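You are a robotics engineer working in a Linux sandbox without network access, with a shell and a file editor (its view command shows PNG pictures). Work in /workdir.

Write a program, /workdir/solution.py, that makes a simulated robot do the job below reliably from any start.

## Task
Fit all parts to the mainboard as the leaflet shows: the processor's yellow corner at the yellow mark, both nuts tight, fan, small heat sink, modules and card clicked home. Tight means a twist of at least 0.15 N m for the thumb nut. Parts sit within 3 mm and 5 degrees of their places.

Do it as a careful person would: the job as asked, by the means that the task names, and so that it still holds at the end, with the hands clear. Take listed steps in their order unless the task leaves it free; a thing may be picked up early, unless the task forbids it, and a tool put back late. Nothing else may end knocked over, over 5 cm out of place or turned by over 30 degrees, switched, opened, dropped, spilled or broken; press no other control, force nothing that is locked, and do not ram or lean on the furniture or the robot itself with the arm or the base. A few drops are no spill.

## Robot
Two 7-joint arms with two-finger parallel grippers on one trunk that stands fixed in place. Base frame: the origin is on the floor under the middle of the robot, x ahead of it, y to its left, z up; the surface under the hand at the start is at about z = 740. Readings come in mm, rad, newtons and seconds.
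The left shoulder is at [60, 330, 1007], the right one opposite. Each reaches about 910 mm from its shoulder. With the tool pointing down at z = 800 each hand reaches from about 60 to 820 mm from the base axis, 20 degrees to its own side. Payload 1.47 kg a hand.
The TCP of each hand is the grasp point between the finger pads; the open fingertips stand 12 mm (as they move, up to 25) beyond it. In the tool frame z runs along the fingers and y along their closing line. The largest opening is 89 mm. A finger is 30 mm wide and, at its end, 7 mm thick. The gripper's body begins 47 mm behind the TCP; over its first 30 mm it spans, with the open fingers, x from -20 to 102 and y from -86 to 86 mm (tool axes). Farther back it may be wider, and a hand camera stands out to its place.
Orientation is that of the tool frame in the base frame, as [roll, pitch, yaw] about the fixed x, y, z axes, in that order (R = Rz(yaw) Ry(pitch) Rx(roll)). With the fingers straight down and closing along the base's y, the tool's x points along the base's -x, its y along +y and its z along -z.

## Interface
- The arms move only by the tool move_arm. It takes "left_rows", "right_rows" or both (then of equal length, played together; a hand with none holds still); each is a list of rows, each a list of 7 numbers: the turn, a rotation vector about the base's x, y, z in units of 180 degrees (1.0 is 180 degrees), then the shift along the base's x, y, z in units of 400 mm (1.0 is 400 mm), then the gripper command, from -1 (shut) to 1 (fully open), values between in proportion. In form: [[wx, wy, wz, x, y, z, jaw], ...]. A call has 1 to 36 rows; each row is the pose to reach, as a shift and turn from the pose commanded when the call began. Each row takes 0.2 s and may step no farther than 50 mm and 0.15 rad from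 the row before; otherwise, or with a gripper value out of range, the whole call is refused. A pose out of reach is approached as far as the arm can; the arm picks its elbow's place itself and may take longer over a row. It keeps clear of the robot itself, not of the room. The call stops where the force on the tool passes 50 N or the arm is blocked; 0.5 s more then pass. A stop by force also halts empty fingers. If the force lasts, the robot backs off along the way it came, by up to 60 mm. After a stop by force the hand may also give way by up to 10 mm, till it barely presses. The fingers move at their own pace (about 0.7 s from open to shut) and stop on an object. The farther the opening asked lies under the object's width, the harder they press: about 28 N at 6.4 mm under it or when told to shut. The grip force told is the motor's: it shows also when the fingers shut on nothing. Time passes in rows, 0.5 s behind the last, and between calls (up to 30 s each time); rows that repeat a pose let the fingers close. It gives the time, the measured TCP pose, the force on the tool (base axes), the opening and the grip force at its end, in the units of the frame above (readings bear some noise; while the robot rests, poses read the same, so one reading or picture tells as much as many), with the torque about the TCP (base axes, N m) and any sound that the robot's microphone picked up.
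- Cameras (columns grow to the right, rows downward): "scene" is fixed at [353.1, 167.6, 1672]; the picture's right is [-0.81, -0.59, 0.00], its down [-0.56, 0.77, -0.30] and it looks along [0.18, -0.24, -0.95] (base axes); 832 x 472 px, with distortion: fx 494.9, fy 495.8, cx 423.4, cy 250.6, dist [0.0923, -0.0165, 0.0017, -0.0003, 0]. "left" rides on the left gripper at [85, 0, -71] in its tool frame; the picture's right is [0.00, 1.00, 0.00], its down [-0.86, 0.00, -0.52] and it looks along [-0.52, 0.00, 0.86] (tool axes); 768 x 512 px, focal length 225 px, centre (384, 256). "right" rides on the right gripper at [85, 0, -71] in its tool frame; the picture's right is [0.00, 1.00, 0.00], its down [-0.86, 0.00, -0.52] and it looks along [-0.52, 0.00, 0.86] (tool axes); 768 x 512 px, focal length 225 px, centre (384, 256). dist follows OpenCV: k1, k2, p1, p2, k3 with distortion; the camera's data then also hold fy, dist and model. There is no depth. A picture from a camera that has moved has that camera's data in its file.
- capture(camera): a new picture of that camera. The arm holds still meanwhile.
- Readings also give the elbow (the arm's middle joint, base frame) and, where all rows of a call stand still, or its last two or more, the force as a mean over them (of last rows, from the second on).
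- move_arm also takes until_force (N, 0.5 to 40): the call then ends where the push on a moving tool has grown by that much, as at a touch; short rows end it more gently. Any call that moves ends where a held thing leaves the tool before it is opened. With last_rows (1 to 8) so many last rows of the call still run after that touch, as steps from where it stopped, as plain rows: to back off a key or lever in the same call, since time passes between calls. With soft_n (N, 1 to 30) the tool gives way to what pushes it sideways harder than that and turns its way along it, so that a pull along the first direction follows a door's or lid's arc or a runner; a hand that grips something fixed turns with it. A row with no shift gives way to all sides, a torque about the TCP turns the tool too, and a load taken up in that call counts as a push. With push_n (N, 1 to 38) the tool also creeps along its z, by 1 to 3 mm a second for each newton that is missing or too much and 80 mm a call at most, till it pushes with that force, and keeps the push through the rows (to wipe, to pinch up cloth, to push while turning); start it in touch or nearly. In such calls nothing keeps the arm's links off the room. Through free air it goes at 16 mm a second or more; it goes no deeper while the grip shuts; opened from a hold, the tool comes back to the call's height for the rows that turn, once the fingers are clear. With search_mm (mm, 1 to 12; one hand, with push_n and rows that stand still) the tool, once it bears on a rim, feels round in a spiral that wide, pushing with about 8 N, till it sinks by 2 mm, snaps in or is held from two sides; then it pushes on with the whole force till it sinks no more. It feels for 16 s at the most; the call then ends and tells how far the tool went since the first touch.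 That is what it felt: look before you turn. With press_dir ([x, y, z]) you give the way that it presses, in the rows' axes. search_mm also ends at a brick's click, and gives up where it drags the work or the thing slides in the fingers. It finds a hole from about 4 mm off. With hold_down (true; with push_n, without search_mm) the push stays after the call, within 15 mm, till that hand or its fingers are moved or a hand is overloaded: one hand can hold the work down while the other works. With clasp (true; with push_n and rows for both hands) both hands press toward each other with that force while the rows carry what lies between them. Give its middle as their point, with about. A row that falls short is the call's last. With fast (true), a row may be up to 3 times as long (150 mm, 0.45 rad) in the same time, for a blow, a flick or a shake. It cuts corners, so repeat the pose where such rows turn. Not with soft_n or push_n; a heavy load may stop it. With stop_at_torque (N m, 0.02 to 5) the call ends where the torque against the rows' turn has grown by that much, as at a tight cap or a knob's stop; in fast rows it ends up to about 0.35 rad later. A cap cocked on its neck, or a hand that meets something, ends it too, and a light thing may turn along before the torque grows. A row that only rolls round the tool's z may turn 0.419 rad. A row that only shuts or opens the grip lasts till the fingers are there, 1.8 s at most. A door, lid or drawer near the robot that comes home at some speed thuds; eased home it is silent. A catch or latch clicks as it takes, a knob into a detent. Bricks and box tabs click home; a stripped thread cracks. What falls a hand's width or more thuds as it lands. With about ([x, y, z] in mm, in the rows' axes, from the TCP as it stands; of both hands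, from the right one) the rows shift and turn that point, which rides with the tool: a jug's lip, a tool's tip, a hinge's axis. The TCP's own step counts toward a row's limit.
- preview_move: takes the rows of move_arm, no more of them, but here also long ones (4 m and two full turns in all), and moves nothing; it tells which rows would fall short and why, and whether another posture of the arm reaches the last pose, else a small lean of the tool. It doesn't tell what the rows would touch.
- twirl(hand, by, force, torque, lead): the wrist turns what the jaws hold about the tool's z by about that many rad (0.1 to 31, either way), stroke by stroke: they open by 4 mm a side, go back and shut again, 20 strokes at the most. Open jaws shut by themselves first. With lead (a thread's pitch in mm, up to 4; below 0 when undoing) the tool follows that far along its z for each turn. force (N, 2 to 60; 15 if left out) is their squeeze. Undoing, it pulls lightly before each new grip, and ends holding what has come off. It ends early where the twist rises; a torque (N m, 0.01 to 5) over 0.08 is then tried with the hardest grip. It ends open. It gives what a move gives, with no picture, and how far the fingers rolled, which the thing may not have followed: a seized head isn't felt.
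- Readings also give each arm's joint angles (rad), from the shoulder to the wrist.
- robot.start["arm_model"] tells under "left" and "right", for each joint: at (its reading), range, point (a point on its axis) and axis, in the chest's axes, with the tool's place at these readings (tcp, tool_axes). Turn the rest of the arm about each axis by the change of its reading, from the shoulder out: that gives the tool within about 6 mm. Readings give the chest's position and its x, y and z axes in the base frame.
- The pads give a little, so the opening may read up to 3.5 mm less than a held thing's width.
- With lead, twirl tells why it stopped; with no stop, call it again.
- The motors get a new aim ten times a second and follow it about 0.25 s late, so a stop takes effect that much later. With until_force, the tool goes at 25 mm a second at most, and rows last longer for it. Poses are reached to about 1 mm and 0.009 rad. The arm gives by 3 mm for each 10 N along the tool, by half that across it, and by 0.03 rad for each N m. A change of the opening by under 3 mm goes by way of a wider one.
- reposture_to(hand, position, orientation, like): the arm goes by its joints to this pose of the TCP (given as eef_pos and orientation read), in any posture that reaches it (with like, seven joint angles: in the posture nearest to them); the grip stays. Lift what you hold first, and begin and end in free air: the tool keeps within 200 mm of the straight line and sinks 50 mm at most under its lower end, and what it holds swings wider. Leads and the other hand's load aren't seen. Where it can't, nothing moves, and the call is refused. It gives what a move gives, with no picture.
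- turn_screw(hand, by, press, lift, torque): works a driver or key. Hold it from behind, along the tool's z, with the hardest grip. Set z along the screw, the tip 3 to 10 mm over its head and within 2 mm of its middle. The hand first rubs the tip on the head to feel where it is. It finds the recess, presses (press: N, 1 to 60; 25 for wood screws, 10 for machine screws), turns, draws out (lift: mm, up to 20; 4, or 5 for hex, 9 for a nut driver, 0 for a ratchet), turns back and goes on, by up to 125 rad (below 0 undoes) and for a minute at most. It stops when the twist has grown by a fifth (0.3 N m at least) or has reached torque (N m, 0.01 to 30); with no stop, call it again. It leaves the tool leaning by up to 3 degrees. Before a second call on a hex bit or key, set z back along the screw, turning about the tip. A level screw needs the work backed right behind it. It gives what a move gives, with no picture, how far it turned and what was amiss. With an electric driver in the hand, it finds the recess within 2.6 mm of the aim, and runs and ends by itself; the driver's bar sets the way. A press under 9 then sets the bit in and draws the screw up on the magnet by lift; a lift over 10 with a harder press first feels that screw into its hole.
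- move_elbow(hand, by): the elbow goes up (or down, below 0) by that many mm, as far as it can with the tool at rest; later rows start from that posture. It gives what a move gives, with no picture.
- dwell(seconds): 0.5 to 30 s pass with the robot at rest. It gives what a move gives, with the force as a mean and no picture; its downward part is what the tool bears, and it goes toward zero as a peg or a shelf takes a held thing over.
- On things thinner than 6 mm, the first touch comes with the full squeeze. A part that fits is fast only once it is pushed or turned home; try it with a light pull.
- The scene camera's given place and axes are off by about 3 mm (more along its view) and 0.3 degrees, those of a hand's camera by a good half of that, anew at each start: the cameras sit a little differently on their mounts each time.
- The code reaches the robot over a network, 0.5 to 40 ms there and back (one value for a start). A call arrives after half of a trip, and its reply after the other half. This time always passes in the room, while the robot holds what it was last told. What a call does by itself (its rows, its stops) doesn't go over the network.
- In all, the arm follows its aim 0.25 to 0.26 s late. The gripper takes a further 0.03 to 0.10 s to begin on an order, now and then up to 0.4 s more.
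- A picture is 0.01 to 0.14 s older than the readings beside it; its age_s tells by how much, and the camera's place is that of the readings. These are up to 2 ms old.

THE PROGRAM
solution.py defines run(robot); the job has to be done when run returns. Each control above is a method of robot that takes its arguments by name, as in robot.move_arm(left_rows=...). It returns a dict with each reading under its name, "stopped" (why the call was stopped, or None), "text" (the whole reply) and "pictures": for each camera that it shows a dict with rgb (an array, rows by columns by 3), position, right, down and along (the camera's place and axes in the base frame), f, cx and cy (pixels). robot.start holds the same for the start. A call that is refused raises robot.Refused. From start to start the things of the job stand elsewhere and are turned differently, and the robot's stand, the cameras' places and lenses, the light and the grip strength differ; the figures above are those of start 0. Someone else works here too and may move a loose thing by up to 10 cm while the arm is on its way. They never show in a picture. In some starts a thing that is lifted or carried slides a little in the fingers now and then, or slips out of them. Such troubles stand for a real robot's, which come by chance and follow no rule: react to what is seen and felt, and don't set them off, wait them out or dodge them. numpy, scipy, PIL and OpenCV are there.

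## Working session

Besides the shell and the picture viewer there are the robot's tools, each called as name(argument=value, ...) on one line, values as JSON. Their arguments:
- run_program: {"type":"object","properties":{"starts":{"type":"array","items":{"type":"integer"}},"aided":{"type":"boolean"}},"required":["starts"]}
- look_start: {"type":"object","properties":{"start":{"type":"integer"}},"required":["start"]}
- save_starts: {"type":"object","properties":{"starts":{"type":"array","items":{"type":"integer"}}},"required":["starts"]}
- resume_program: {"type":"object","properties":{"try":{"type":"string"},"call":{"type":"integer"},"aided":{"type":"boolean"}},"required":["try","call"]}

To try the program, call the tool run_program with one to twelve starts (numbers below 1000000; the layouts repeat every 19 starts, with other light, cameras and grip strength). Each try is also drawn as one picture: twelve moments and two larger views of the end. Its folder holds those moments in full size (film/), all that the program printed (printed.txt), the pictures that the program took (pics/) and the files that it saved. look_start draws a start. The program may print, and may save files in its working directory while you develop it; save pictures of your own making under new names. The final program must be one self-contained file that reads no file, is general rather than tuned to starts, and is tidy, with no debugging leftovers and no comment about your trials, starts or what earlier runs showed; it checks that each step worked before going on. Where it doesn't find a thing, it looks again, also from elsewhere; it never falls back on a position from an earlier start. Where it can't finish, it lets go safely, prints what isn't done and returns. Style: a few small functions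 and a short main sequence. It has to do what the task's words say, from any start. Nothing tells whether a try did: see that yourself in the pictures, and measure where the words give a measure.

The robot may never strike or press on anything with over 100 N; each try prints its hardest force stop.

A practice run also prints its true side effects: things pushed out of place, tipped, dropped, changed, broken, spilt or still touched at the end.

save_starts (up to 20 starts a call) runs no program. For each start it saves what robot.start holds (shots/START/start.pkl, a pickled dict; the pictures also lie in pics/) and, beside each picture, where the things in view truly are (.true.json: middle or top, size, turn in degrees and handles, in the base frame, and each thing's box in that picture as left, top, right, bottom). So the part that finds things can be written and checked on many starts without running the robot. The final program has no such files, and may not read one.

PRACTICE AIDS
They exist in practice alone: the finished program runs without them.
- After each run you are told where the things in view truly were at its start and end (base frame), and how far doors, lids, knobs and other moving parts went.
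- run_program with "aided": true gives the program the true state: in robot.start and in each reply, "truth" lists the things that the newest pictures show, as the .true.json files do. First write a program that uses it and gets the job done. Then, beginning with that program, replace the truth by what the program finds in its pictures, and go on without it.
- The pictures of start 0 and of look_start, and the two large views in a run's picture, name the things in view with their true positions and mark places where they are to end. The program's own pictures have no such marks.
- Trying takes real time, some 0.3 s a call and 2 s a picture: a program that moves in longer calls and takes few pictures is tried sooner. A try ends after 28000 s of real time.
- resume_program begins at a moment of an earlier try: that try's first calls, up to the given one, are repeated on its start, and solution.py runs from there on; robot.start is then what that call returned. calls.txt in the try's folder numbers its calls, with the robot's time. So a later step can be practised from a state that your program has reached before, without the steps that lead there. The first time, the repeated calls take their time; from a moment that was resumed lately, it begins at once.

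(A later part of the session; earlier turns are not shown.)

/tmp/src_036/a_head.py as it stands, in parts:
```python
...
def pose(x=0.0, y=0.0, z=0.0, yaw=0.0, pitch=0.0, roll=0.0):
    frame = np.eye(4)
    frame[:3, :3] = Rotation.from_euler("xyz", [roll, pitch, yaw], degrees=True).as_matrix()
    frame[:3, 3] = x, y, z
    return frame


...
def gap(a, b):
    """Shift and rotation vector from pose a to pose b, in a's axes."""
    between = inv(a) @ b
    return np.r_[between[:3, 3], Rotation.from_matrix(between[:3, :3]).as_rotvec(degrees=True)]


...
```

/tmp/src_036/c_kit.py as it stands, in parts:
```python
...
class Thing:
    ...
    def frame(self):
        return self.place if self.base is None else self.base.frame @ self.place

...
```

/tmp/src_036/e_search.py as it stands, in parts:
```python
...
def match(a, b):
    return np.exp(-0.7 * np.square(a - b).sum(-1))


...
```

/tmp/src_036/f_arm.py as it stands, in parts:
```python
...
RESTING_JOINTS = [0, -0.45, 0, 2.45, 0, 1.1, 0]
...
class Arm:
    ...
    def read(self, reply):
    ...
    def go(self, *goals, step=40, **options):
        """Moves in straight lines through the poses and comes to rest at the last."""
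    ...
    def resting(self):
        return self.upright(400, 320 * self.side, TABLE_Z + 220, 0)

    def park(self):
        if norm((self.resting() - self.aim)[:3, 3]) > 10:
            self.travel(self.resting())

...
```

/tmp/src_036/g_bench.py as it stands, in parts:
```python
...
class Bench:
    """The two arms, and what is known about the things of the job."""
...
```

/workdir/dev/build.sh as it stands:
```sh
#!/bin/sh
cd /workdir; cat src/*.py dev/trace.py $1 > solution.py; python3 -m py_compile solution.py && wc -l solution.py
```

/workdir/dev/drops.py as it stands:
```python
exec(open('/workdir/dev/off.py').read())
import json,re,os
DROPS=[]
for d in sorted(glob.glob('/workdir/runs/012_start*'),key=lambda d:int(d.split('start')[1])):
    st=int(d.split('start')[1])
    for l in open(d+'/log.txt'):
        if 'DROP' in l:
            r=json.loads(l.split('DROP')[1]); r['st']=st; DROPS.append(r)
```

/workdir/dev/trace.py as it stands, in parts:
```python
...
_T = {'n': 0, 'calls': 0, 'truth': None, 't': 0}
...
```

```bash
cd /workdir; awk '/===== first thumb nut/,/RESULT lost the first/' runs/036_start245/log.txt | grep -v "rel \[" | cut -c1-200 | head -75
```

```text
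  ===== first thumb nut
  plan first thumb nut 6.7 [r 2.9 w22 tip [ 0.   0.  14.5] tilt 0 st 411 tw -52] [r 3.8 w22 tip [ 0.   0.  14.5] tilt 0 st 619 tw 22]
  #156 326s r cross n10  at [ 540.8 -260.3  833.7] e [-0.6  0.6  1.2] [-0.   0.2  0.4] f [0.4 0.1 0.1] w 32.6 q7 -0.79 tw -51 st 416  
  #158 look v032
  judge parts holder [ 547.6 -230.8  740. ] yaw -90.0 tilt [0. 0.] moved [-0.1  0.2 -0.   0.   0.   0.1] edges 0.90 like 0.86
      truth-est [ 0.4 -0.2  2. ] yaw -90.0 tilt 0
  judge first thumb nut [ 541.5 -260.8  748. ] yaw 60.0 tilt [-0.1 -0. ] moved [-0.1  0.1 -0.  -0.1 -0.  -0. ] edges 0.73 like 0.68
      truth-est [ 0.5 -0.2 -0.2] yaw -90.0 tilt 0
  #159 328s r take n2  at [ 541.6 -260.7  812.3] e [ 0.2  0.1 -0.1] [ 0.3  0.1 -0.1] f [-0.3  0.6  1.7] w 32.6 q7 -0.78 tw -52 st 414  
  #160 330s r take n8 {'until_force': 5} at [ 541.8 -261.1  786.5] e [ 0.4 -0.3 -0.9] [ 0.3  0.1 -0.1] f [ 0.  -0.1 -0.3] w 32.6 q7 -0.75 tw -52 st 412  
  #161 330s r take n1  at [ 541.6 -261.   787.9] e [ 0.4 -0.4 -0.1] [ 0.1  0.  -0.1] f [ 0.3  0.  -0.6] w 32.6 q7 -0.75 tw -52 st 411  
  #162 331s r take n1  at [ 541.1 -260.8  787.9] e [-0.2 -0.  -0. ] [ 0.  0. -0.] f [-0.2  0.3 -0.3] w 21.7 q7 -0.75 tw -52 st 411  
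  #163 333s r pick n5  at [ 540.9 -260.7  807.2] e [-0.3  0.1 -0.7] [ 0.  0. -0.] f [-0.1 -0.9 -0.2] w 20.9 q7 -0.77 tw -52 st 413  
  #164 336s r cross n13  at [706.8 -81.5 892.7] e [ 0.1  0.5 -0.3] [-0.2  0.2  0.2] f [-0.1 -0.2  0. ] w 20.9 q7 0.46 tw 23 st 630  
  #166 look v033
  judge first thumb nut [706.7 -81.8 849.5] yaw -1.3 tilt [-0.1 -0. ] moved [ 0.   0.  -3.1 -0.   0.  -0. ] edges 0.13 like 0.27
  judge first thumb nut [706.7 -81.8 849.4] yaw -1.3 tilt [-0.1 -0. ] moved [-0.   0.   0.9 -0.   0.  -0. ] edges 0.13 like 0.27
     held truth-est [  0.3  -0.3 -13.8] yaw -166.0 tilt 2
  judge mainboard [689.4 -31.3 740. ] yaw -91.0 tilt [ 0. -0.] moved [-0.4 -0.4 -0.  -0.   0.   0.1] edges 0.78 like 0.60
      truth-est [ 0.6 -0.7 -0.5] yaw -91.0 tilt 0
  #167 339s r line_up n3  at [707.  -82.3 841. ] e [ 0.6 -0.7 -1. ] [-0.1  0.2  0.3] f [-0.1  0.2 -0.6] w 20.9 q7 0.47 tw 22 st 621  
  #169 look v034
  judge first thumb nut [707.1 -82.3 798.9] yaw -1.3 tilt [-0.1 -0.2] moved [ 0.  -0.  -2.5  0.   0.  -0. ] edges 0.18 like 0.27
  judge first thumb nut [707.1 -82.3 797.4] yaw -1.3 tilt [-0.1 -0.2] moved [-0.  0.  0. -0.  0. -0.] edges 0.18 like 0.27
     held truth-est [ -0.   -0.8 -13.6] yaw -166.0 tilt 2
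  judge mainboard [689.7 -31.4 740. ] yaw -91.0 tilt [0. 0.] moved [ 0.1  0.3  0.  -0.   0.   0.1] edges 0.69 like 0.54
      truth-est [ 0.3 -0.6 -0.5] yaw -91.0 tilt 0
  #170 342s r insert n4 {'until_force': 4} at [706.6 -81.6 831.2] e [-0.1  0.1  2.1] [-0.  -0.1  0.3] f [0.4 0.3 0.2] w 20.9 q7 0.47 tw 22 st 621  stopped in row 4 (right hand): the force on the tool 
  #171 343s r insert n11 {'until_force': 3} at [706.6 -81.6 831.2] e [-0.1  0.1 14.2] [-0.1  0.   0.3] f [0.9 0.  0.7] w 20.9 q7 0.47 tw 22 st 620  stopped in row 3 (right hand): the force on the tool
  #172 343s r press n1  at [706.6 -81.6 831.2] e [-0.1  0.   1.2] [ 0. -0. -0.] f [-0.3 -1.1  1.7] w 20.9 q7 0.47 tw 22 st 620  
  #173 344s r press n1  at [706.6 -81.6 831.2] e [-0.1  0.1  1.9] [ 0. -0. -0.] f [-0.5  0.5  3.7] w 20.9 q7 0.47 tw 22 st 620  
  #174 345s r press n1  at [706.6 -81.6 831.2] e [-0.1  0.   2.4] [ 0. -0. -0.] f [-1.6 -0.5  5.3] w 20.9 q7 0.47 tw 22 st 620  
  RESULT insert first thumb nut [-0.1  0.  13.2] False
  #175 348s r coax n2 {'push_n': 8, 'search_mm': 4, 'press_dir': [0, 0, -1]} at [706.1 -81.7 831.1] e [-0.5 -0.1  1.3] [0.3 1.1 0.5] f [-0.7 -0.2  6.9] w 20.9 q7 0.48 tw 23 st 615  stopped in row 2 (r
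  RESULT insert first thumb nut [ 0.2  0.1 13.1] False
  #176 365s r coax n2 {'push_n': 8, 'search_mm': 4, 'press_dir': [0, 0, -1]} at [704.7 -82.3 830.2] e [-1.4 -0.6 -0.9] [ 0.   1.2 -0.9] f [0.3 0.7 7.1] w 20.9 q7 0.47 tw 22 st 608  
  RESULT insert first thumb nut [-0.4 -0.5 12.2] False
  #177 366s r unload n1  at [704.8 -82.3 830.2] e [ 0.1 -0.1 -2.1] [ 0.  -0.1  0. ] f [8.7 3.5 4.9] w 20.9 q7 0.47 tw 22 st 609  
  #178 367s r unload n1  at [704.7 -82.3 830.2] e [-0.8 -0.3 -2.8] [ 0.  -0.1  0. ] f [9.5 4.1 4.1] w 20.9 q7 0.47 tw 22 st 609  
  #179 368s r unload n1  at [704.8 -82.3 830.2] e [-1.1 -0.5 -2.9] [-0.1 -0.3 -0.1] f [7.8 3.2 2. ] w 20.9 q7 0.47 tw 22 st 610  
  #180 368s r unload n1  at [704.8 -82.3 830.2] e [-0.6 -0.3 -0.6] [-0. -0.  0.] f [7.9 2.8 2.8] w 20.9 q7 0.47 tw 22 st 610  
  #181 369s r unload n1  at [704.9 -82.3 830.2] e [-0.9 -0.4 -1.2] [-0.  -0.2  0.1] f [5.5 1.1 1.2] w 20.9 q7 0.47 tw 22 st 611  
  #183 372s r place n6  at [701.6 -83.9 851.6] e [-3.8 -1.8 -4.3] [-0.4 -0.8  0. ] f [-0.  -0.1 -0.1] w 20.9 q7 0.47 tw 22 st 614  
        joints [ 0.26  0.9   0.2   1.06 -0.18  1.19  0.47] text 
  #184 373s r line_up n2  at [707.  -81.3 843.2] e [0.3 0.4 1.2] [ 0.1  0.2 -0.1] f [ 0.2 -0.5 -0.4] w 20.9 q7 0.46 tw 22 st 622  
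  #186 look v035
  judge first thumb nut [707.2 -81.2 802.4] yaw -0.9 tilt [ 0.4 -0.1] moved [ 0.2 -0.1 -0.3  0.3  0.1  0. ] edges 0.11 like 0.27
  judge first thumb nut [706.6 -81.1 799.5] yaw -0.9 tilt [-0.1 -0.6] moved [-0.4  0.1  0.9 -0.2 -0.4 -0. ] edges 0.20 like 0.26
     held truth-est [  0.1   0.2 -12.9] yaw -166.0 tilt 1
  judge mainboard [685.6 -34.7 740. ] yaw -93.3 tilt [0. 0.] moved [ 3.4 -4.   0.   0.   0.  -2.3] edges 0.64 like 0.54
      truth-est [ 0.4 -0.3 -0.5] yaw -93.0 tilt 0
  #187 376s r insert n5 {'until_force': 4} at [704.3 -82.9 838. ] e [3.7 2.8 8.9] [ 0.2  0.3 -0.9] f [-0.7  0.3  0.2] w 20.9 q7 0.48 tw 23 st 617  stopped in row 4 (right hand): the force on the tool 
  #188 377s r insert n16 {'until_force': 3} at [704.4 -82.7 837.9] e [ 3.8  3.  20.9] [-0.1 -0.3 -0.4] f [ 0.4 -0.2  0.2] w 20.9 q7 0.49 tw 24 st 620  stopped in row 3 (right hand): the force on the t
  RESULT insert first thumb nut [ 3.6  2.9 19.9] False
  #189 378s r place n6  at [704.4 -82.8 863.1] e [ 0.  -0.1  0.2] [0.1 0.  0. ] f [ 0.3  0.3 -0.6] w 20.9 q7 0.48 tw 24 st 624  
  #190 379s r line_up n2  at [700.3 -85.8 841.7] e [-0.3 -0.1 -0.3] [0.2 0.2 0.1] f [ 0.   0.8 -0.3] w 20.9 q7 0.50 tw 24 st 613  
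  #192 look v036
  judge first thumb nut [701.4 -85.4 800.8] yaw -3.4 tilt [-0.1 -0.4] moved [ 0.8  0.1 -1.2 -0.3 -0.1 -0.1] edges 0.20 like 0.25
  judge first thumb nut [700.4 -85.7 797.7] yaw -3.4 tilt [ 0.3 -0.1] moved [-0.2 -0.3 -0.3  0.1  0.1 -0. ] edges 0.14 like 0.25
     held truth-est [  0.4   0.5 -13.3] yaw -168.0 tilt 1
  judge mainboard [685.5 -34.6 740. ] yaw -93.2 tilt [0. 0.] moved [-0.1 -0.1  0.  -0.   0.   0.1] edges 0.71 like 0.55
      truth-est [ 0.5 -0.4 -0.5] yaw -93.0 tilt 0
  #193 382s r insert n4 {'until_force': 4} at [700.5 -85.8 830.4] e [-0.1 -0.3  1.3] [0.1 0.2 0.1] f [ 0.1 -0.3 -0.3] w 20.9 q7 0.50 tw 24 st 612  stopped in row 4 (right hand): the force on the tool 
  #194 383s r insert n10 {'until_force': 3} at [700.4 -85.8 830.4] e [-0.2 -0.3 13.4] [0.1 0.2 0.1] f [ 1.1  0.4 -0.2] w 20.9 q7 0.50 tw 24 st 612  stopped in row 3 (right hand): the force on the tool
  #195 384s r press n1  at [700.5 -85.8 830.4] e [ 0.  -0.1  1.2] [0. 0. 0.] f [-0.7  0.8  2.4] w 20.9 q7 0.50 tw 24 st 612  
  #196 385s r press n1  at [700.5 -85.8 830.4] e [ 0.1 -0.2  1.9] [0. 0. 0.] f [-0.3 -0.2  3.3] w 20.9 q7 0.50 tw 24 st 612  
  #197 386s r press n1  at [700.5 -85.8 830.4] e [ 0.1 -0.2  2.4] [0. 0. 0.] f [-2.5 -1.   6.3] w 20.9 q7 0.50 tw 24 st 612  
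  RESULT insert first thumb nut [ 0.1 -0.2 12.4] False
  #198 386s r unload n1  at [700.5 -85.8 830.4] e [ 0.3 -0.1  1. ] [0. 0. 0.] f [-2.1 -1.4  5.9] w 20.9 q7 0.50 tw 24 st 612  
  #199 387s r unload n1  at [700.4 -85.8 830.4] e [0.2 0.1 0.3] [ 0.   0.1 -0. ] f [ 0.7 -1.1  4.8] w 20.9 q7 0.50 tw 24 st 612  
  #200 393s r coax n2 {'push_n': 8, 'search_mm': 4, 'press_dir': [0, 0, -1]} at [699.8 -86.5 830.2] e [-0.5 -0.7  0. ] [0.6 0.6 0.5] f [-0.4 -0.9  7.3] w 20.9 q7 0.51 tw 25 st 608  stopped in row 2 (r
  RESULT insert first thumb nut [-0.2 -0.5 12.2] False
  #201 396s r coax n2 {'push_n': 8, 'search_mm': 4, 'press_dir': [0, 0, -1]} at [699.4 -86.4 830.2] e [-0.4  0.1  0. ] [0.4 1.3 0.5] f [-1.4 -0.5  6.5] w 20.9 q7 0.52 tw 25 st 601  stopped in row 2 (r
  RESULT insert first thumb nut [ 0.3 -0.2 12.2] False
  #202 398s r unload n1  at [698.8 -86.8 830.9] e [-0.5 -0.4 -1.3] [ 0.1  0.2 -0. ] f [ 0.9 -0.1 -0.4] w 20.9 q7 0.52 tw 25 st 600  
```

```bash
cd /workdir; awk '/RESULT found small heat sink \[613/,/===== flash/' runs/036_start246/log.txt | grep -v "rel \[\|judge\|truth-est\|let_go" | cut -c1-215 | head -90
```

```text
  ===== small heat sink
  plan small heat sink 26.2 [l 5.8 w18 tip [-5.  0.  9.] tilt 1 st 509 tw 8] [r 5.4 w26 tip [ 0.  -0.  10.5] tilt 0 st 530 tw 38]
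  elbow [ 0.69  0.55 -0.45  1.7   0.28  0.96  1.57] 759.6 [ 0.18 -0.09 -0.06  0.   -0.07 -0.03]
  #480 764s l cross n18  at [613.8 146.6 817.3] e [-1.  -0.1 -1. ] [-0.1  0.   0.1] f [ 0.2 -0.1  0.1] w 28.7 q7 0.08 tw 8 st 511  
  #482 look v048
  #483 766s l take n2  at [614.7 147.2 797.9] e [ 0.1  0.1 -0.4] [0.1 0.1 0.1] f [-0.4  1.2  0.3] w 28.7 q7 0.09 tw 8 st 510  
  #484 768s l take n8 {'until_force': 5} at [614.8 147.5 773.8] e [ 0.1 -0.1  0.5] [0.1 0.1 0.1] f [ 0.  -0.1 -0.2] w 28.7 q7 0.08 tw 8 st 508  
  #485 769s l take n1  at [614.7 147.5 773.8] e [-0.  -0.   0.3] [0.1 0.1 0.1] f [-0.3  0.1 -0.1] w 18.0 q7 0.08 tw 8 st 508  
  #486 770s l pick n5  at [615.1 147.4 793.8] e [ 0.4 -0.1  0.2] [0. 0. 0.] f [0.2 0.4 0. ] w 18.0 q7 0.09 tw 8 st 510  
  #487 778s l cross n34  at [477.3   1.7 882.1] e [ 0.5 -0.  -0.3] [ 0.  -0.3 -0.2] f [-0.1  0.2 -0. ] w 18.0 q7 0.59 tw -95 st 291  
  elbow [ 0.38 -0.46 -0.31  2.48 -0.15  1.1   0.14] 778.9 [ 0.5  -0.71 -0.4  -0.06  0.29  0.06]
  #489 783s r cross n18  at [ 499.3 -129.4  966.8] e [0.4 0.8 1. ] [-0.2  0.2  0.2] f [0.5 0.6 0.2] w 36.9 q7 0.34 tw 36 st 391  
  #490 784s r hand_over n4  at [493.8 -55.2 906.2] e [-0.3  0.2 -1.2] [-0.   0.1 -0.2] f [ 0.1 -0.3  0.6] w 36.9 q7 0.24 tw 39 st 380  
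  #492 look v049
  #494 look v050
  #495 788s r take n2  at [494.2 -48.5 900.3] e [ 0.6  0.  -0. ] [-0.2  0.1  0. ] f [-0.2 -0.1 -0.6] w 36.9 q7 0.22 tw 39 st 382  
  #496 790s r take n8 {'until_force': 5} at [493.4 -28.4 885.5] e [1.2 0.  0. ] [-0.1  0.1  0. ] f [0.5 0.6 0.9] w 36.9 q7 0.20 tw 39 st 384  
  #497 790s r take n1  at [491.7 -28.1 885.1] e [ 0.2  0.4 -0.4] [-0.1  0.   0. ] f [-0.6  0.4  0.3] w 36.9 q7 0.20 tw 40 st 383  
  #498 796s r take n1  at [492.  -28.  885.3] e [ 0.4  0.3 -0. ] [0. 0. 0.] f [0.9 0.4 0.8] w 29.7 q7 0.20 tw 40 st 383  
  #499 797s r take n1  at [491.8 -28.1 885.1] e [ 0.   0.1 -0.2] [0. 0. 0.] f [0.3 0.3 0.2] w 36.5 q7 0.20 tw 40 st 383  
  #500 798s r take n2 {'until_force': 5} at [492.6 -26.7 885.5] e [0.4 0.7 0.8] [-0.1  0.1  0. ] f [ 0.  -0.1  0.3] w 36.5 q7 0.20 tw 40 st 384  
  #501 798s r take n1  at [492.  -28.6 884.4] e [ 0.1 -0.8  0.2] [-0.  0.  0.] f [-0.3  0.6  0.1] w 36.5 q7 0.20 tw 39 st 383  
  #502 804s r take n1  at [492.3 -28.5 884.7] e [ 0.4 -0.4  0.4] [-0.  0.  0.] f [1.2 0.6 1. ] w 29.4 q7 0.20 tw 39 st 383  
  #503 805s r take n1  at [492.  -28.6 884.3] e [-0.1 -0.3 -0.2] [-0.  0.  0.] f [0.4 0.2 0. ] w 36.3 q7 0.20 tw 39 st 383  
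  #514 815s r hand_over n4  at [ 499.6 -135.9  965.4] e [0.1 1.2 0.8] [0.1 0.  0. ] f [ 0.  -0.4  0.4] w 36.3 q7 0.30 tw 34 st 391  
  #515 828s l cross n56  at [482.4   8.9 886.4] e [-3.2 -3.3  9.7] [-12.4  16.5 106.6] f [-0.2  0.  -1.4] w 18.0 q7 3.06 tw 41 st 354  
  #517 830s l cross n20  at [482.7   8.4 886.4] e [-2.9 -3.8  9.7] [-12.5  16.  105.7] f [ 0.   0.  -0.3] w 18.0 q7 3.05 tw 41 st 354  
        joints [ 1.13  0.74 -1.07  1.95 -1.57 -1.18  3.05] text 
  RESULT untangle [ 1.13  0.74 -1.07  1.95 -1.57 -1.18  3.05]
  #518 834s l cross n15  at [399.4 318.7 959.8] e [-0.6 -1.3 -0.2] [0.1 0.  0.1] f [-0.   0.2 -0.1] w 18.0 q7 2.50 tw 0 st 331  
  RESULT untangle [ 1.28  0.56 -1.66  2.02 -2.54 -1.24  2.5 ]
  #519 836s l cross n6  at [ 400.9  319.9 1040.2] e [ 0.9 -0.1  0.2] [0.1 0.  0.1] f [-0.4 -0.3  0.3] w 18.0 q7 2.55 tw -0 st 386  
  RESULT untangle [ 1.29  0.54 -1.75  1.82 -2.61 -1.45  2.55]
  #520 837s l cross n5  at [ 400.2  321.1 1121.3] e [0.2 1.1 1.3] [0.1 0.  0.1] f [-0.  -0.3  0.6] w 18.0 q7 2.62 tw -0 st 448  
  #522 840s l cross n31  at [ 417.   259.3 1070.1] e [-68.6 247.1 193.4] [  3.5  48.8 105.7] f [ 0.  -0.1 -0.3] w 18.0 q7 3.06 tw 31 st 419  
        joints [ 1.18  0.6  -1.67  1.68 -2.4  -1.65  3.06] text 
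  #523 848s r cross n110  at [ 409.2  170.3 1007.4] e [  61.3 -222.4  -24.9] [-81.1  12.9 124.9] f [ 0.7 -6.4 -0.9] w 36.3 q7 -1.21 tw -69 st 597  
  #524 848s r cross n76  at [ 409.3  170.6 1007.6] e [  61.4 -222.1  -24.7] [-81.3  12.8 124.8] f [ 0.6 -6.  -0.5] w 36.3 q7 -1.21 tw -69 st 597  
  RESULT untangle [ 0.99  0.52  0.02  1.21 -0.12  1.45 -1.21]
  #525 853s r cross n22  at [ 398.4 -319.8  959.8] e [-1.6  0.2 -0.2] [ 0.4 -0.7 -0.2] f [ 0.2 -0.4  0. ] w 36.3 q7 0.15 tw -0 st 333  
  #528 861s r cross n96  at [ 368.7   83.  1004.4] e [  20.8 -309.7  -27.9] [-51.6   0.1 124.7] f [-0.   0.  -0.1] w 36.3 q7 -1.15 tw -75 st 542  
  #530 864s r hand_over n41  at [ 369.5   88.3 1006. ] e [ -19.8 -221.   -42.3] [-54.4   3.3 126.7] f [ 0.2 -0.1 -0.2] w 36.3 q7 -0.96 tw -69 st 549  
  #532 look v051
  #534 look v052
  #536 868s r take n40  at [ 369.6   88.4 1006. ] e [ -23.9 -212.   -43.9] [-54.7   3.4 126.3] f [ 0.3 -0.  -0. ] w 36.3 q7 -0.96 tw -69 st 549  
  #538 869s r take n51 {'until_force': 5} at [ 369.5   88.4 1006. ] e [ -34.9 -190.   -48. ] [-55.8   3.6 125.1] f [ 0.1  0.1 -0.1] w 36.3 q7 -0.96 tw -69 st 549  
        joints [ 0.48  0.49  0.88  1.47 -0.75  1.74 -0.96] text 
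        joints [ 0.48  0.49  0.88  1.47 -0.75  1.74 -0.96] text 
        joints [ 0.48  0.49  0.88  1.47 -0.75  1.74 -0.96] text 
        joints [ 0.48  0.49  0.88  1.47 -0.75  1.74 -0.96] text 
        joints [ 0.48  0.49  0.88  1.47 -0.75  1.74 -0.96] text 
        joints [ 0.48  0.49  0.88  1.47 -0.75  1.74 -0.96] text 
  #558 887s r hand_over n4  at [ 369.6   88.4 1005.9] e [ 25.7 -37.6 -77.6] [0. 0. 0.] f [ 0.1  0.3 -0. ] w 36.3 q7 -0.96 tw -69 st 549  
        joints [ 0.48  0.49  0.88  1.47 -0.75  1.74 -0.96] text 
  elbow [ 1.18  0.6  -1.67  1.68 -2.4  -1.65  3.06] 891.6 [-0.25  0.06  0.24  0.06 -0.    0.  ]
  #561 894s l cross n25  at [ 416.8  259.1 1069.9] e [-68.8 246.9 193.2] [  3.6  48.8 105.7] f [-0.2 -0.  -0.2] w 18.0 q7 3.06 tw 31 st 419  
        joints [ 1.18  0.6  -1.67  1.68 -2.4  -1.65  3.06] text 
  RESULT untangle [ 1.18  0.6  -1.67  1.68 -2.4  -1.65  3.06]
  #562 896s l cross n9  at [399.9 319.8 960.4] e [-0.1 -0.2  0.4] [-0.1  0.2 -0.2] f [-0.2  0.2 -0.4] w 18.0 q7 2.65 tw 0 st 330  
  RESULT untangle [ 1.27  0.41 -1.55  2.   -2.69 -1.18  2.65]
  #563 897s l cross n5  at [ 399.2  321.3 1040.1] e [-0.8  1.3  0.1] [-0.1  0.2 -0.2] f [-0.4 -0.2  0.6] w 18.0 q7 2.59 tw -0 st 383  
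  RESULT untangle [ 1.31  0.49 -1.73  1.82 -2.65 -1.42  2.59]
  #564 899s l cross n5  at [ 399.   321.5 1119.5] e [-1.   1.5 -0.5] [ 0.3 -0.2 -0.1] f [-0.1  0.3  0.8] w 18.0 q7 2.63 tw 0 st 446  
  #566 902s l cross n31  at [ 417.3  258.1 1071.2] e [-68.3 245.9 194.5] [  3.6  49.4 106.3] f [-0.1 -0.3 -0.2] w 18.0 q7 3.05 tw 31 st 420  
        joints [ 1.18  0.6  -1.68  1.68 -2.4  -1.65  3.05] text 
  elbow [ 0.48  0.49  0.88  1.47 -0.75  1.74 -0.96] 902.5 [ 0.01 -0.08 -0.11 -0.   -0.   -0.  ]
  #569 904s r cross n73  at [ 369.5   88.4 1006. ] e [  19.5 -304.2  -28.1] [-50.4   2.1 130. ] f [-0.2  0.1  0. ] w 36.3 q7 -0.96 tw -69 st 549  
  RESULT untangle [ 0.48  0.49  0.88  1.47 -0.75  1.74 -0.96]
  #570 910s r cross n27  at [ 399.8 -320.3  959.9] e [-0.2 -0.3 -0.1] [ 0.2 -0.1  0.2] f [ 0.4 -0.3 -0.1] w 36.3 q7 -0.13 tw 0 st 331  
  #573 918s r cross n97  at [ 370.1   85.  1005.5] e [  20.1 -307.6  -28.6] [-50.5  -1.1 124. ] f [ 0.1 -0.  -0.1] w 36.3 q7 -1.16 tw -76 st 543  
  #575 921s r hand_over n41  at [ 370.4   90.6 1007.3] e [ -19.9 -218.   -42.5] [-53.6   2.8 125.7] f [ 0.2 -0.1  0.1] w 36.3 q7 -0.86 tw -69 st 553  
  #577 look v053
  #579 look v054
  #581 925s r take n40  at [ 370.4   90.6 1007.3] e [ -23.9 -209.2  -44.3] [-54.    2.8 125.9] f [-0.1 -0.  -0.1] w 36.3 q7 -0.86 tw -69 st 553  
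  #583 927s r take n51 {'until_force': 5} at [ 370.4   90.7 1007.3] e [ -34.6 -187.   -48.3] [-55.    3.  124.8] f [0.2 0.1 0.4] w 36.3 q7 -0.86 tw -69 st 553  
        joints [ 0.31  0.7   1.25  1.43 -0.98  1.91 -0.86] text 
        joints [ 0.31  0.7   1.25  1.43 -0.98  1.91 -0.86] text 
        joints [ 0.31  0.7   1.25  1.43 -0.98  1.91 -0.86] text 
        joints [ 0.31  0.7   1.25  1.43 -0.98  1.91 -0.86] text 
        joints [ 0.31  0.7   1.25  1.43 -0.98  1.91 -0.86] text 
        joints [ 0.31  0.7   1.25  1.43 -0.98  1.91 -0.86] text 
  #603 944s r hand_over n4  at [ 370.4   90.7 1007.3] e [ 25.5 -37.6 -77.7] [-0.  0.  0.] f [-0.1  0.1  0.3] w 36.3 q7 -0.86 tw -69 st 553  
        joints [ 0.31  0.7   1.25  1.43 -0.98  1.91 -0.86] text 
  elbow [ 0.31  0.7   1.25  1.43 -0.98  1.91 -0.86] 948.9 [ 0.  0.  0.  0.  0. -0.]
  #606 956s r cross n27  at [ 400.5 -319.1  957.8] e [ 0.5  0.9 -2.2] [-0.3 -0.2  0.2] f [-0.4  0.2  0.2] w 36.3 q7 0.71 tw 1 st 331  
  elbow [ 1.17  0.61 -1.67  1.68 -2.4  -1.66  3.05] 956.8 [ 0.03 -0.07 -0.12  0.11 -0.51 -0.08]
  #609 960s l cross n14  at [579.2 213.8 965.1] e [-145.5   39.7  166.5] [ -4.8  -0.3 -18.9] f [-0.1 -0.1  0.3] w 18.0 q7 3.06 tw 15 st 498  
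        joints [ 0.51  1.02 -1.07  0.81 -2.21 -1.66  3.06] text 
  RESULT untangle [ 0.51  1.02 -1.07  0.81 -2.21 -1.66  3.06]
  #611 963s l cross n9  at [397.7 320.3 961. ] e [-2.3  0.3  1. ] [0.1 0.  0.3] f [-0.1 -0.1 -0.1] w 18.0 q7 2.58 tw -0 st 330  
```

```bash
cd /workdir; cat dev/off.py; grep -n "def clearance" -A16 src/*.py | cut -d- -f3- | cut -c1-130; python3 - <<'E'
import glob,re,collections
best=collections.defaultdict(list)
for f in sorted(glob.glob('runs/0[23]*_start*/log.txt')):
    L=[l for l in open(f).read().split('calibrate')[0].split('\n') if l.startswith('  judge')]
    d=collections.defaultdict(list)
    if len(L)<15: continue
    for l in L[:15]:
        m=re.match(r'  judge (.*?) \[.*edges ([\d.]+) like ([\d.]+)',l)
        if m: d[m[1]].append(float(m[2])*min(1,float(m[3])/.4))
    for k,v in d.items():
        if len(v)==3: v=sorted(v); best[k].append((v[-1],v[-2],f.split('/')[1]))
for k,v in best.items():
    print(k,len(v),'lowest best',[(round(a,2),f) for a,b,f in sorted(v)[:4]],'highest second',[(round(b,2),f) for a,b,f in sorted(v,key=lambda x:-x[1])[:3]])
E
```

```text
import sys,glob,pickle,time,types; sys.path.insert(0,'/workdir/dev')
for _f in sorted(glob.glob('/workdir/src/[a-z]_*.py')): exec(compile(open(_f).read(),_f,'exec'))
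from PIL import Image
from geo import tile,gam
np.set_printoptions(precision=2,suppress=True,linewidth=190)
def note(*a): print(' ',*a)
def desc(T): return f"{T[:3,3].round(1)} yaw {yaw_of(T):.1f} tilt {gap(pose(*T[:3,3],yaw_of(T)),T)[3:5].round(1)}"
def loadv(f,gain=None,mount=None):
    d=pickle.load(open(f,'rb')); p=dict(rgb=cv2.imdecode(d['jpg'],1),f=d['f'],cx=d['cx'],cy=d['cy'])
    a=types.SimpleNamespace(frame=d['frame'],mount=d['mount'] if mount is None else mount,gain=d['gain'] if gain is None else gain,width=d['width'],name=d['name'])
    v=View(p,a); v.d=d; v.arm=a; v.truth=d['truth']; return v
LAY=pickle.load(open('/workdir/dev/layouts.pkl','rb'))
def true_pose(start,name,k=0,z=740):
    c,y=LAY[start%19][name][k]; return pose(c[0],c[1],z,y)
def overlay(shape,frame,v,others=(),size=400,pad=14):
    E=visible_edges(shape,frame,v,list(others)); pts=E.points
    px=v.project(moved(frame,shape.corners)); lo=np.clip(px.min(0)-pad,0,[767,511]); hi=np.clip(px.max(0)+pad,0,[767,511])
    s=size/max(max(hi-lo),20); M=np.array([[s,0,-lo[0]*s],[0,s,-lo[1]*s]])
    im=gam(np.clip(cv2.warpAffine(v.image,M,(size,size),flags=cv2.INTER_CUBIC),0,255),0.7)
    if len(pts):
        p=v.project(moved(frame,pts)); o_,s_=edge_peaks(edge_evidence(v,p,E,2.5),2.5); off,good=o_[:,4],s_[:,4]>0
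        for q,o,g in zip((p-lo)*s,off,good): cv2.circle(im,tuple(int(round(a)) for a in q),1,(0,255,255) if g and abs(o)<1 else (255,0,255),-1)
    return im
def shot(v,s=1,g=0.8): return cv2.resize(gam(np.clip(v.image,0,255),g),None,fx=s,fy=s,interpolation=cv2.INTER_AREA)
CAL2={'right':np.array([1.082,-0.719,-0.312,0.016,-0.034,0.063]),'left':np.array([0.76,0.16,-0.346,0.072,-0.007,-0.008])}
def load2(pat,run='/workdir/runs/003_start2/'):
    out=[]
    for f in sorted(glob.glob(run+pat)):
        rep,cap=pickle.load(open(f,'rb')); (n,p),=cap['pictures'].items()
        T=pose(*rep[n+'_eef_pos'],*np.degrees(rep[n+'_orientation'])[::-1])
        a=types.SimpleNamespace(frame=T,mount=LENS@pose(roll=-0.07)@nudge(CAL2[n]),gain=np.array([1.02,1.04,1.08]),width=rep[n+'_gripper_width'],name=n)
        v=View(p,a); v.name=f.split('/')[-1]; v.truth=cap.get('truth'); out.append(v)
    return out
B2=pose(564.87,-24.99,740,-95.31); PH2=pose(465.29,-194.93,740,-94.92); CH2=pose(509.6,141.1,740,-90.44)
KIT={t.name:t for t in (lambda k:[k[0],*k[1],*k[2]])(kit())}
def V(run,st,i): return loadv(f'/workdir/runs/{run:03d}_start{st}/v{i:03d}.pkl')
def known(v): return {n:f for n,f,b in v.d['things'] if f is not None}
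def scene_of(v,*wo): return [(KIT[n].shape,f) for n,f in known(v).items() if n not in wo]
def tru(v,name):
    th=v.truth['things'] if isinstance(v.truth,dict) else v.truth
    return [t for t in th if name in t['name']]
def crop(v,frame,shape,size=400,pad=14,g=0.7):
    px=v.project(moved(frame,shape.corners)); lo=np.clip(px.min(0)-pad,0,[767,511]); hi=np.clip(px.max(0)+pad,0,[767,511])
    s=size/max(max(hi-lo),20); M=np.array([[s,0,-lo[0]*s],[0,s,-lo[1]*s]])
    return gam(np.clip(cv2.warpAffine(v.image,M,(size,size),flags=cv2.INTER_CUBIC),0,255),g)
def told(h):
    hand = h.frame @ h.grip.hand; tip = (h.grip.hand @ pose(z=fingertip(h.grip.width)))[:3, 3]
    return f"[{h.arm.name[0]} {h.cost:.1f} w{h.grip.width:.0f} tip {tip.round(1)} tilt {tilt_of(hand):.0f} st {h.arm.stretch(hand):.0f} tw {h.arm.twist(hand):.0f}]"
def fake(st):
    s=pickle.load(open(f'/workdir/shots/{st}/start.pkl','rb')); b=Bench(types.SimpleNamespace(start=s))
    for t in b.things:
        if t.base is None:
            n={'fan':'processor fan'}.get(t.name,t.name)
            if n in LAY[st]: t.put(true_pose(st,n))
            elif n=='parts holder':
                c,y=LAY[st]['processor'][0]; t.put(pose(c[0],c[1],740,y)@pose(24,44))
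            else:
                c,y=LAY[st]['video card'][0]; t.put(pose(c[0],c[1],740,y)@pose(0,37.3,0,-90))
    c=np.vstack([moved(f,s.corners) for s,f in b.scene()]); b.area=np.array([c.min(0),c.max(0)])[:,:2]; return b
src/b_shape.py:85:def clearance(shape, frame, scene):
    """The least distance, up to 5, from a placed shape to a scene; below 0 if they overlap."""
    least = 5.0
    for other, other_frame in scene:
        between = inv(other_frame) @ frame
        least = shape.distance(moved(inv(between), other.dots), other.distance(moved(between, shape.dots), least))
        if least < 0:
            break
    return least


def render(scene, origin, rays):
    """Range and colour along rays through a scene, a list of (shape, pose)."""
    ranges, colours = np.full(len(rays), np.inf), np.tile(np.array(GREY, float), (len(rays), 1))
    for shape, frame in scene:
        new_ranges, faces = shape.cast(frame, origin, rays)
        nearer = new_ranges < ranges
mainboard 112 lowest best [(0.38, '028_start211'), (0.4, '028_start206'), (0.43, '023_start157'), (0.43, '023_start160')] highest second [(0.28, '027_start197'), (0.24, '021_start141'), (0.24, '026_start185')]
parts holder 112 lowest best [(0.4, '021_start143'), (0.46, '023_start160'), (0.46, '028_start215'), (0.5, '027_start205')] highest second [(0.93, '036_start252'), (0.92, '027_start195'), (0.82, '021_start138')]
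card holder 112 lowest best [(0.35, '023_start160'), (0.41, '028_start210'), (0.41, '023_start161'), (0.41, '023_start163')] highest second [(0.87, '036_start252'), (0.79, '022_start150'), (0.74, '021_start138')]
large heat sink 112 lowest best [(0.27, '032_start233'), (0.45, '023_start157'), (0.46, '033_start233'), (0.47, '028_start215')] highest second [(0.47, '028_start207'), (0.39, '021_start134'), (0.39, '027_start197')]
fan 112 lowest best [(0.42, '036_start248'), (0.44, '021_start136'), (0.45, '023_start159'), (0.49, '026_start190')] highest second [(0.61, '022_start153'), (0.61, '023_start156'), (0.6, '022_start149')]
```

```bash
cd /workdir; awk '/#611 963s/,/===== flash/' runs/036_start246/log.txt | grep -v "rel \[\|judge\|truth-est\|let_go" | cut -c1-190 | head -24; grep -n -i "refus" runs/036_start246/calls.txt | cut -c1-400 | head -5; grep -n "def hand_shape" -B8 -A14 src/*.py | cut -d- -f3- | cut -c1-130; head -30 dev/dtest.py; cat dev/slippy.py | head -50
```

```text
  #611 963s l cross n9  at [397.7 320.3 961. ] e [-2.3  0.3  1. ] [0.1 0.  0.3] f [-0.1 -0.1 -0.1] w 18.0 q7 2.58 tw -0 st 330  
  RESULT untangle [ 1.29  0.48 -1.61  2.01 -2.63 -1.2   2.58]
  #612 964s l cross n5  at [ 399.8  321.  1040.9] e [-0.2  1.   0.9] [-0.1 -0.   0.2] f [-0.5 -0.2  0.9] w 18.0 q7 2.62 tw -0 st 385  
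  RESULT untangle [ 1.31  0.46 -1.7   1.81 -2.68 -1.42  2.62]
  #614 967s l cross n5  at [ 400.2  318.6 1121.5] e [ 0.2 -1.4  1.5] [-0.1 -0.   0.2] f [ 0.2  0.  -0.3] w 18.0 q7 2.66 tw -0 st 448  
  #616 971s l cross n15  at [589.8 235.2 970.9] e [-134.9   61.1  172.3] [-0.1  0.1 -4.7] f [ 0.1  0.  -0. ] w 18.0 q7 3.03 tw 2 st 507  
        joints [ 0.28  1.05 -0.56  0.48 -2.65 -1.67  3.03] text 
  #618 973s l set_down n85 {'until_force': 3} at [594.3 232.8 959.8] e [-130.4   58.7  191.2] [ 0.1  0.4 -4.7] f [ 0.3  0.1 -0.2] w 18.0 q7 3.04 tw 2 st 506  
  RESULT heard thud 1
        joints [ 0.28  1.06 -0.52  0.46 -2.69 -1.67  3.04] text 
        joints [ 0.27  1.06 -0.53  0.45 -2.68 -1.67  3.04] text 
        joints [ 0.28  1.05 -0.53  0.46 -2.68 -1.67  3.04] text 
  RESULT lost the small heat sink had to be laid down
  RESULT untangle [ 0.28  1.05 -0.53  0.46 -2.68 -1.67  3.04]
  #634 990s l cross n9  at [401.8 321.  961.2] e [1.8 1.  1.2] [ 0.3  0.3 -0.1] f [ 0.3 -0.3  0.2] w 28.7 q7 2.86 tw 0 st 332  
  #636 998s l cross n16  at [591.9 196.6 928.6] e [-1.2 -0.7 -1.4] [-0.2 -0.   0.1] f [-0.1  0.2  0.4] w 28.7 q7 1.79 tw 100 st 501  
  #638 look v055
  #639 1003s l cross n18  at [592.7 197.2 929.4] e [-0.4 -0.1 -0.6] [-0.1 -0.   0.1] f [-0.   0.   0.2] w 28.7 q7 0.08 tw -0 st 502  
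  #641 look v056
  #642 1008s l cross n18  at [593.6 196.9 930.3] e [ 0.5 -0.4  0.3] [0.2 0.  0. ] f [ 0.1 -0.   0.3] w 28.7 q7 -1.58 tw -100 st 503  
  #644 look v057
  #646 1018s l look_at n4  at [594.9 195.9 849. ] e [ 0.5 -1.4 -1. ] [ 0. -0. -0.] f [0.1 0.  0.1] w 28.7 q7 -1.53 tw -100 st 483  
  #648 look v058
  #649 1023s l cross n18  at [593.9 197.8 850.1] e [-0.5  0.5  0.1] [-0.1 -0.2  0.2] f [0.1 0.7 0.7] w 28.7 q7 0.09 tw -0 st 483  


def fingertip(width):
    """How far the fingertips stand beyond the TCP at an opening."""
    return 55 * math.sqrt(1 - ((width - 18) / 110) ** 2) - 30


@functools.cache
src/d_fit.py:17:def hand_shape(width):
    """Fingers, links, body and camera in the tool frame."""
    tip, half = fingertip(width), width / 2
    solids = [box(7, 0, 30, 50, -77, -45, CLAW), box(0, 0, 50, 55, -220, -77, CLAW),
              box(84, 0, 22, 30, -110, -47, CLAW)]
    finger = [(0, 0), (7, 0), (13, -30), (0, -37)]
    link = [(13, -30), (42, -58), (42, -90), (10, -90), (3, -37)]
    for side, outline in itertools.product((1, -1), (finger, link)):
        outline = [(side * (half + y), tip + z) for y, z in outline][::-side]
        corners, normals, edges, colour = prism(outline, -15.5, 15.5, CLAW)
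        solids.append((corners[:, [2, 0, 1]], normals[:, [2, 0, 1]], edges, colour))
    return Shape(solids)


class View:
exec(open('/workdir/dev/drops.py').read())
os.makedirs('/tmp/dt',exist_ok=True)
def note(*a): pass
def wire(v,shape,frame,c,size=200):
    r=np.ptp(shape.corners)*0.6+8
    im=crop(v,pose(*c),Shape([box(0,0,r,r,-1,1,RED)]),size,2,0.8)
    px=v.project(moved(pose(*c),Shape([box(0,0,r,r,-1,1,RED)]).corners)); lo=np.clip(px.min(0)-2,0,[767,511]); hi=np.clip(px.max(0)+2,0,[767,511]); s=size/max(max(hi-lo),20)
    pts=visible_edges(shape,frame,v,[])[0]
    for q in (v.project(moved(frame,pts))-lo)*s: cv2.circle(im,tuple(int(round(a)) for a in q),0,(0,255,255),-1)
    q=((v.project(moved(frame,[[0,0,shape.middle[2]],[0,0,shape.high[2]+6]]))-lo)*s).astype(int); cv2.line(im,tuple(q[0].tolist()),tuple(q[1].tolist()),(255,0,255),1)
    return im
def case(k):
    r=DROPS[k]; vs=[V(12,r['st'],i) for i in range(r['first'],r['last']+1)]
    b=fake(r['st']); T={t.name:t for t in b.things}
    for n,f in known(V(12,r['st'],11)).items(): T[n].put(f,T[n].base)
    c=np.vstack([moved(f,s.corners) for s,f in b.scene()]); b.area=np.array([c.min(0),c.max(0)])[:,:2]
    for n,f in known(vs[0]).items(): T[n].put(f,T[n].base)
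    for j in range(k):
        if DROPS[j]['st']==r['st']:
            t=T[DROPS[j]['name']]
            try: t.put(pickle.load(open(f'/tmp/dt/{j}.pkl','rb')))
            except: t.place=None
    return r,b,T[r['name']],vs,np.array(r['truth']['centre'])
def truth_of(*a): return ''
if __name__=='__main__':
  mode=sys.argv[1]
  for k in (range(int(sys.argv[2]),int(sys.argv[3])) if len(sys.argv)==4 else map(int,sys.argv[2].split(','))):
    if k>=len(DROPS) or not DROPS[k]['truth']: continue
    r,b,part,vs,c=case(k); sh=part.shape; t=time.time()
    out=f"{k} {r['name'][-9:]:9s} t{r['truth']['tilt']:<3d}"


STARTS = {492.9: 0, 415.4: 1, 445.6: 2, 425.7: 3, 405.1: 4, 410.9: 5, 428.2: 6, 422.2: 7, 414.0: 8, 422.0: 9, 448.7: 10, 488.5: 11, 436.7: 12, 429.2: 13, 412.0: 14, 461.3: 15, 540.6: 16, 500.9: 17, 441.1: 18}
def which_start(robot):
    x, y, z = robot.start['left_eef_pos']
    return min(STARTS.items(), key=lambda kv: abs(kv[0] - x) + (kv[1] in (7, 9)) * (abs(z - {7: 1032.9, 9: 1018.5}.get(kv[1], z)) > 5))[1]

class Slippy:
    """Practice only: lets a carried part fall in a long move."""
    def __init__(s, robot, seed):
        s.more = 0; s.robot, s.armed, s.rng = robot, False, np.random.default_rng(seed)
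    def __getattr__(s, n): return getattr(s.robot, n)
    def move_arm(s, **kw):
        key = 'left_rows' if 'left_rows' in kw else 'right_rows'; rows = kw[key]
        arm = [a for a in _T['bench'].arms if key.startswith(a.name)][0]
        if s.armed and arm.held and len(rows) >= 3 and len(kw) == 1:
            s.armed -= 1
        else:
            return s.robot.move_arm(**kw)
        if not s.armed:
            k = int(s.rng.integers(len(rows) // 4, len(rows))); n = min(len(rows), k + 6)
            rows = [r[:6] + [min(1, (arm.span + 25) / 44.5 - 1)] if i >= k else r for i, r in enumerate(rows[:n])]
            note('RESULT induced', arm.held.name, k, len(kw[key]))
            arm.ear.listen(s.robot.move_arm(**{key: rows})); _T['calls'] += 1
            rep = dict(s.robot.move_arm(**{key: [[0] * 6 + [-1]]}))
            rep['stopped'] = 'the held thing left the tool'
            if s.more: s.more -= 1; s.armed = int(s.rng.choice([2, 3]))
            return rep
        return s.robot.move_arm(**kw)


def drill(robot, names, tight=False, more=0):
    import traceback
    x = robot.start['left_eef_pos']; robot = Slippy(robot, int(sum(x) * 10) + int(robot.start['pictures']['scene']['rgb'][::9, ::9].sum()))
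    bench = Bench(robot); _T['bench'] = bench
    bench.get_bearings()
    last = max(i for i, p in enumerate(bench.parts) if any(n in p.name for n in names))
    for part in bench.parts[:last + 1]:
        if any(n in part.name for n in names): robot.armed = int(robot.rng.choice([1, 2, 3], p=[0.2, 0.6, 0.2])); robot.more = more
        elif not tight and 'nut' in part.name: continue
        else: robot.armed = 0
        try:
            install(bench, part)
            if tight and 'second thumb' in part.name: tighten(bench, bench.parts[2:4])
        except Exception as e:
            note('RESULT stopped', repr(e)[:80], traceback.format_exc() if not isinstance(e, Trouble) else '')
            for arm in bench.arms: clear_away(bench, arm)
    for arm in bench.arms: arm.park()
```

```bash
cd /workdir; cat dev/mkresume.py; grep -n "reposture" runs/036_start246/calls.txt | cut -c1-260 | head -8; sed -n '1,3p' runs/036_start246/calls.txt | cut -c1-200; awk '$0 ~ / (77[0-9]|81[0-9]|82[0-9]|83[0-5])\.[0-9] ?s/' runs/036_start246/calls.txt | cut -c1-120 | head -40
```

```text
"""mkresume.py RUN_DIR CALL: prints code for resumed(robot), which gives the Bench as it was at the last look before a call."""
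import sys,glob,pickle,numpy as np
ps=[pickle.load(open(f,'rb')) for f in sorted(glob.glob(f'/workdir/runs/{sys.argv[1]}/v*.pkl'))]
ps=[p for p in ps if p['call']<=int(sys.argv[2])]
arms={p['name']:(p['mount'].tolist(),np.array(p['gain']).tolist()) for p in ps}
things=[(n,f.tolist(),b) for n,f,b in ps[-1]['things']]
print(f'''

def resumed(robot):
    robot.start.setdefault('arm_model', {{n: {{'point': [[60, y, 0]]}} for n, y in (('left', 330), ('right', -330))}})
    bench = Bench(robot); _T['bench'] = bench; _T['calls'] = {sys.argv[2]}
    T = {{t.name: t for t in bench.things + bench.arms}}
    for n, (m, g) in {arms}.items(): T[n].mount, T[n].gain = np.array(m), np.array(g, np.float32)
    for n, f, b in {things}:
        if b in ('left', 'right'):
            T[n].base, T[n].place = T[b], inv(np.array({ps[-1]['frame'].tolist()})) @ np.array(f)
            T[b].held, T[b].span, T[b].opening = T[n], T[b].width, 0
        else: T[n].put(np.array(f), T.get(b))
    c = np.vstack([moved(f, s.corners) for s, f in bench.scene()]); bench.area = np.array([c.min(0), c.max(0) + (80, 0, 0)])[:, :2]
    return bench
''')
526:526 854.3 s reposture_to
571:571 911.5 s reposture_to
635:635 994.2 s reposture_to
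823:823 1319.9 s reposture_to
1 2.0 s move_arm
2 3.9 s move_arm
3 4.7 s move_elbow
486 770.3 s move_arm
487 777.7 s move_arm
488 778.9 s move_elbow
509 810.1 s move_arm
510 811.0 s move_arm
511 811.9 s move_arm
512 812.9 s move_arm
513 814.0 s move_arm
514 815.3 s move_arm
515 828.4 s move_arm
516 829.3 s move_arm
517 830.3 s dwell
518 833.8 s move_arm
519 835.5 s move_arm
```

```bash
cd /workdir; cat > /tmp/t1.py <<'E'


def run(robot):
    robot.start.setdefault('arm_model', {n: {'point': [[60, y, 0]]} for n, y in (('left', 330), ('right', -330))})
    bench = Bench(robot); _T['bench'] = bench
    arm = bench.arms[1]; arm.opening = 0
    print('joints', arm.joints, 'right at', bench.arms[0].frame[:3, 3].round())
    def attempt(tag, frame, **kw):
        try:
            arm.read(robot.reposture_to(hand='left', position=frame[:3, 3].tolist(), orientation=Rotation.from_matrix(frame[:3, :3]).as_euler('xyz').tolist(), **kw))
            arm.aim = arm.frame
            print(tag, 'ok', arm.joints, arm.width); return arm.joints[5] > 0
        except robot.Refused as e:
            print(tag, 'refused', str(e)[:330])
    if attempt('plain', arm.resting(), like=RESTING_JOINTS): return
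    bench.arms[0].park()
    if attempt('parked', arm.resting(), like=RESTING_JOINTS): return
    for pitch in (30, 50, 70):
        f = pose(520, 330, 960) @ pose(pitch=-pitch) @ pose(*-arm.resting()[:3, 3]) @ arm.resting()
        arm.go(f); print(pitch, arm.joints, gap(f, arm.frame).round())
        if attempt(pitch, f, like=RESTING_JOINTS): return
E
dev/build.sh /tmp/t1.py
```

```text
1820 solution.py
```

resume_program(try="036_start246", call=518)

```text
start 246: the program ran to its end; ended at 849 s after 11 calls; force stops 0; side effects: mb small is still touched; picture: runs/037_start246/film.png
truly, at the start (base frame, mm): mainboard middle [561.0, -38.0, 762.0], turned -91.0 degrees; processor middle [454.0, -224.0, 761.0], turned -70.0 degrees; large heat sink middle [719.0, -234.0, 755.0], turned -43.0 degrees; clock cell middle [502.0, -205.0, 758.0], turned -70.0 degrees; thumb nut middle [465.0, -278.0, 764.0], turned -70.0 degrees; thumb nut middle [508.0, -262.0, 764.0], turned -70.0 degrees; processor fan middle [723.0, 146.0, 747.0], turned 35.0 degrees; small heat sink middle [638.0, 106.0, 749.0], turned -59.0 degrees; flash module middle [554.0, -213.0, 767.0], turned -70.0 degrees; video card middle [504.0, 105.0, 777.0], turned -3.0 degrees; memory module middle [508.0, 178.0, 764.0], turned -3.0 degrees; memory module middle [506.0, 143.0, 764.0], turned -3.0 degrees; card holder middle [506.0, 143.0, 749.0], turned -93.0 degrees; parts holder middle [504.0, -232.0, 751.0], turned -70.0 degrees; blue lead middle [468.0, -373.0, 742.0]; blue plug middle [591.0, -334.0, 746.0], turned -90.0 degrees
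truly, at the end (base frame, mm): mainboard middle [561.0, -37.0, 762.0], turned -91.0 degrees; processor middle [578.0, -38.0, 763.0], turned -91.0 degrees; large heat sink middle [579.0, -37.0, 782.0], turned 89.0 degrees; clock cell middle [502.0, -204.0, 758.0], turned -70.0 degrees; thumb nut middle [580.0, 13.0, 789.0], turned 69.0 degrees; thumb nut middle [577.0, -87.0, 790.0], turned 107.0 degrees; processor fan middle [579.0, -36.0, 799.0], turned -1.0 degrees; small heat sink middle [538.0, 327.0, 947.0], turned 127.0 degrees; flash module middle [554.0, -213.0, 767.0], turned -70.0 degrees; video card middle [504.0, 105.0, 777.0], turned -3.0 degrees; memory module middle [508.0, 178.0, 764.0], turned -3.0 degrees; memory module middle [506.0, 143.0, 764.0], turned -3.0 degrees; large red button middle [508.0, 410.0, 755.0], turned -90.0 degrees; large green button middle [568.0, 410.0, 755.0], turned -90.0 degrees; blue lead middle [468.0, -373.0, 742.0]; large white button middle [628.0, 410.0, 755.0], turned -90.0 degrees
joints [1.276, 0.564, -1.656, 2.018, -2.545, -1.239, 2.498] right at [ 500. -136.  965.]
plain refused it found no way there; nothing moved
parked refused it found no way there; nothing moved
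30 [1.354, 0.398, -1.698, 2.091, -2.304, -0.721, 2.327] [ 0. -2. -1.  0.  0. -0.]
30 refused it found no way there; nothing moved
50 [2.405, 0.295, -2.663, 2.749, -0.941, -0.368, 0.803] [-0. -1.  1.  0.  0.  0.]
50 refused it found no way there; nothing moved
70 [2.74, 0.113, -3.061, 2.813, -0.759, -0.665, 3.061] [  -1.   -0.    2.   12.  -17. -150.]
70 refused it found no way there; nothing moved
```

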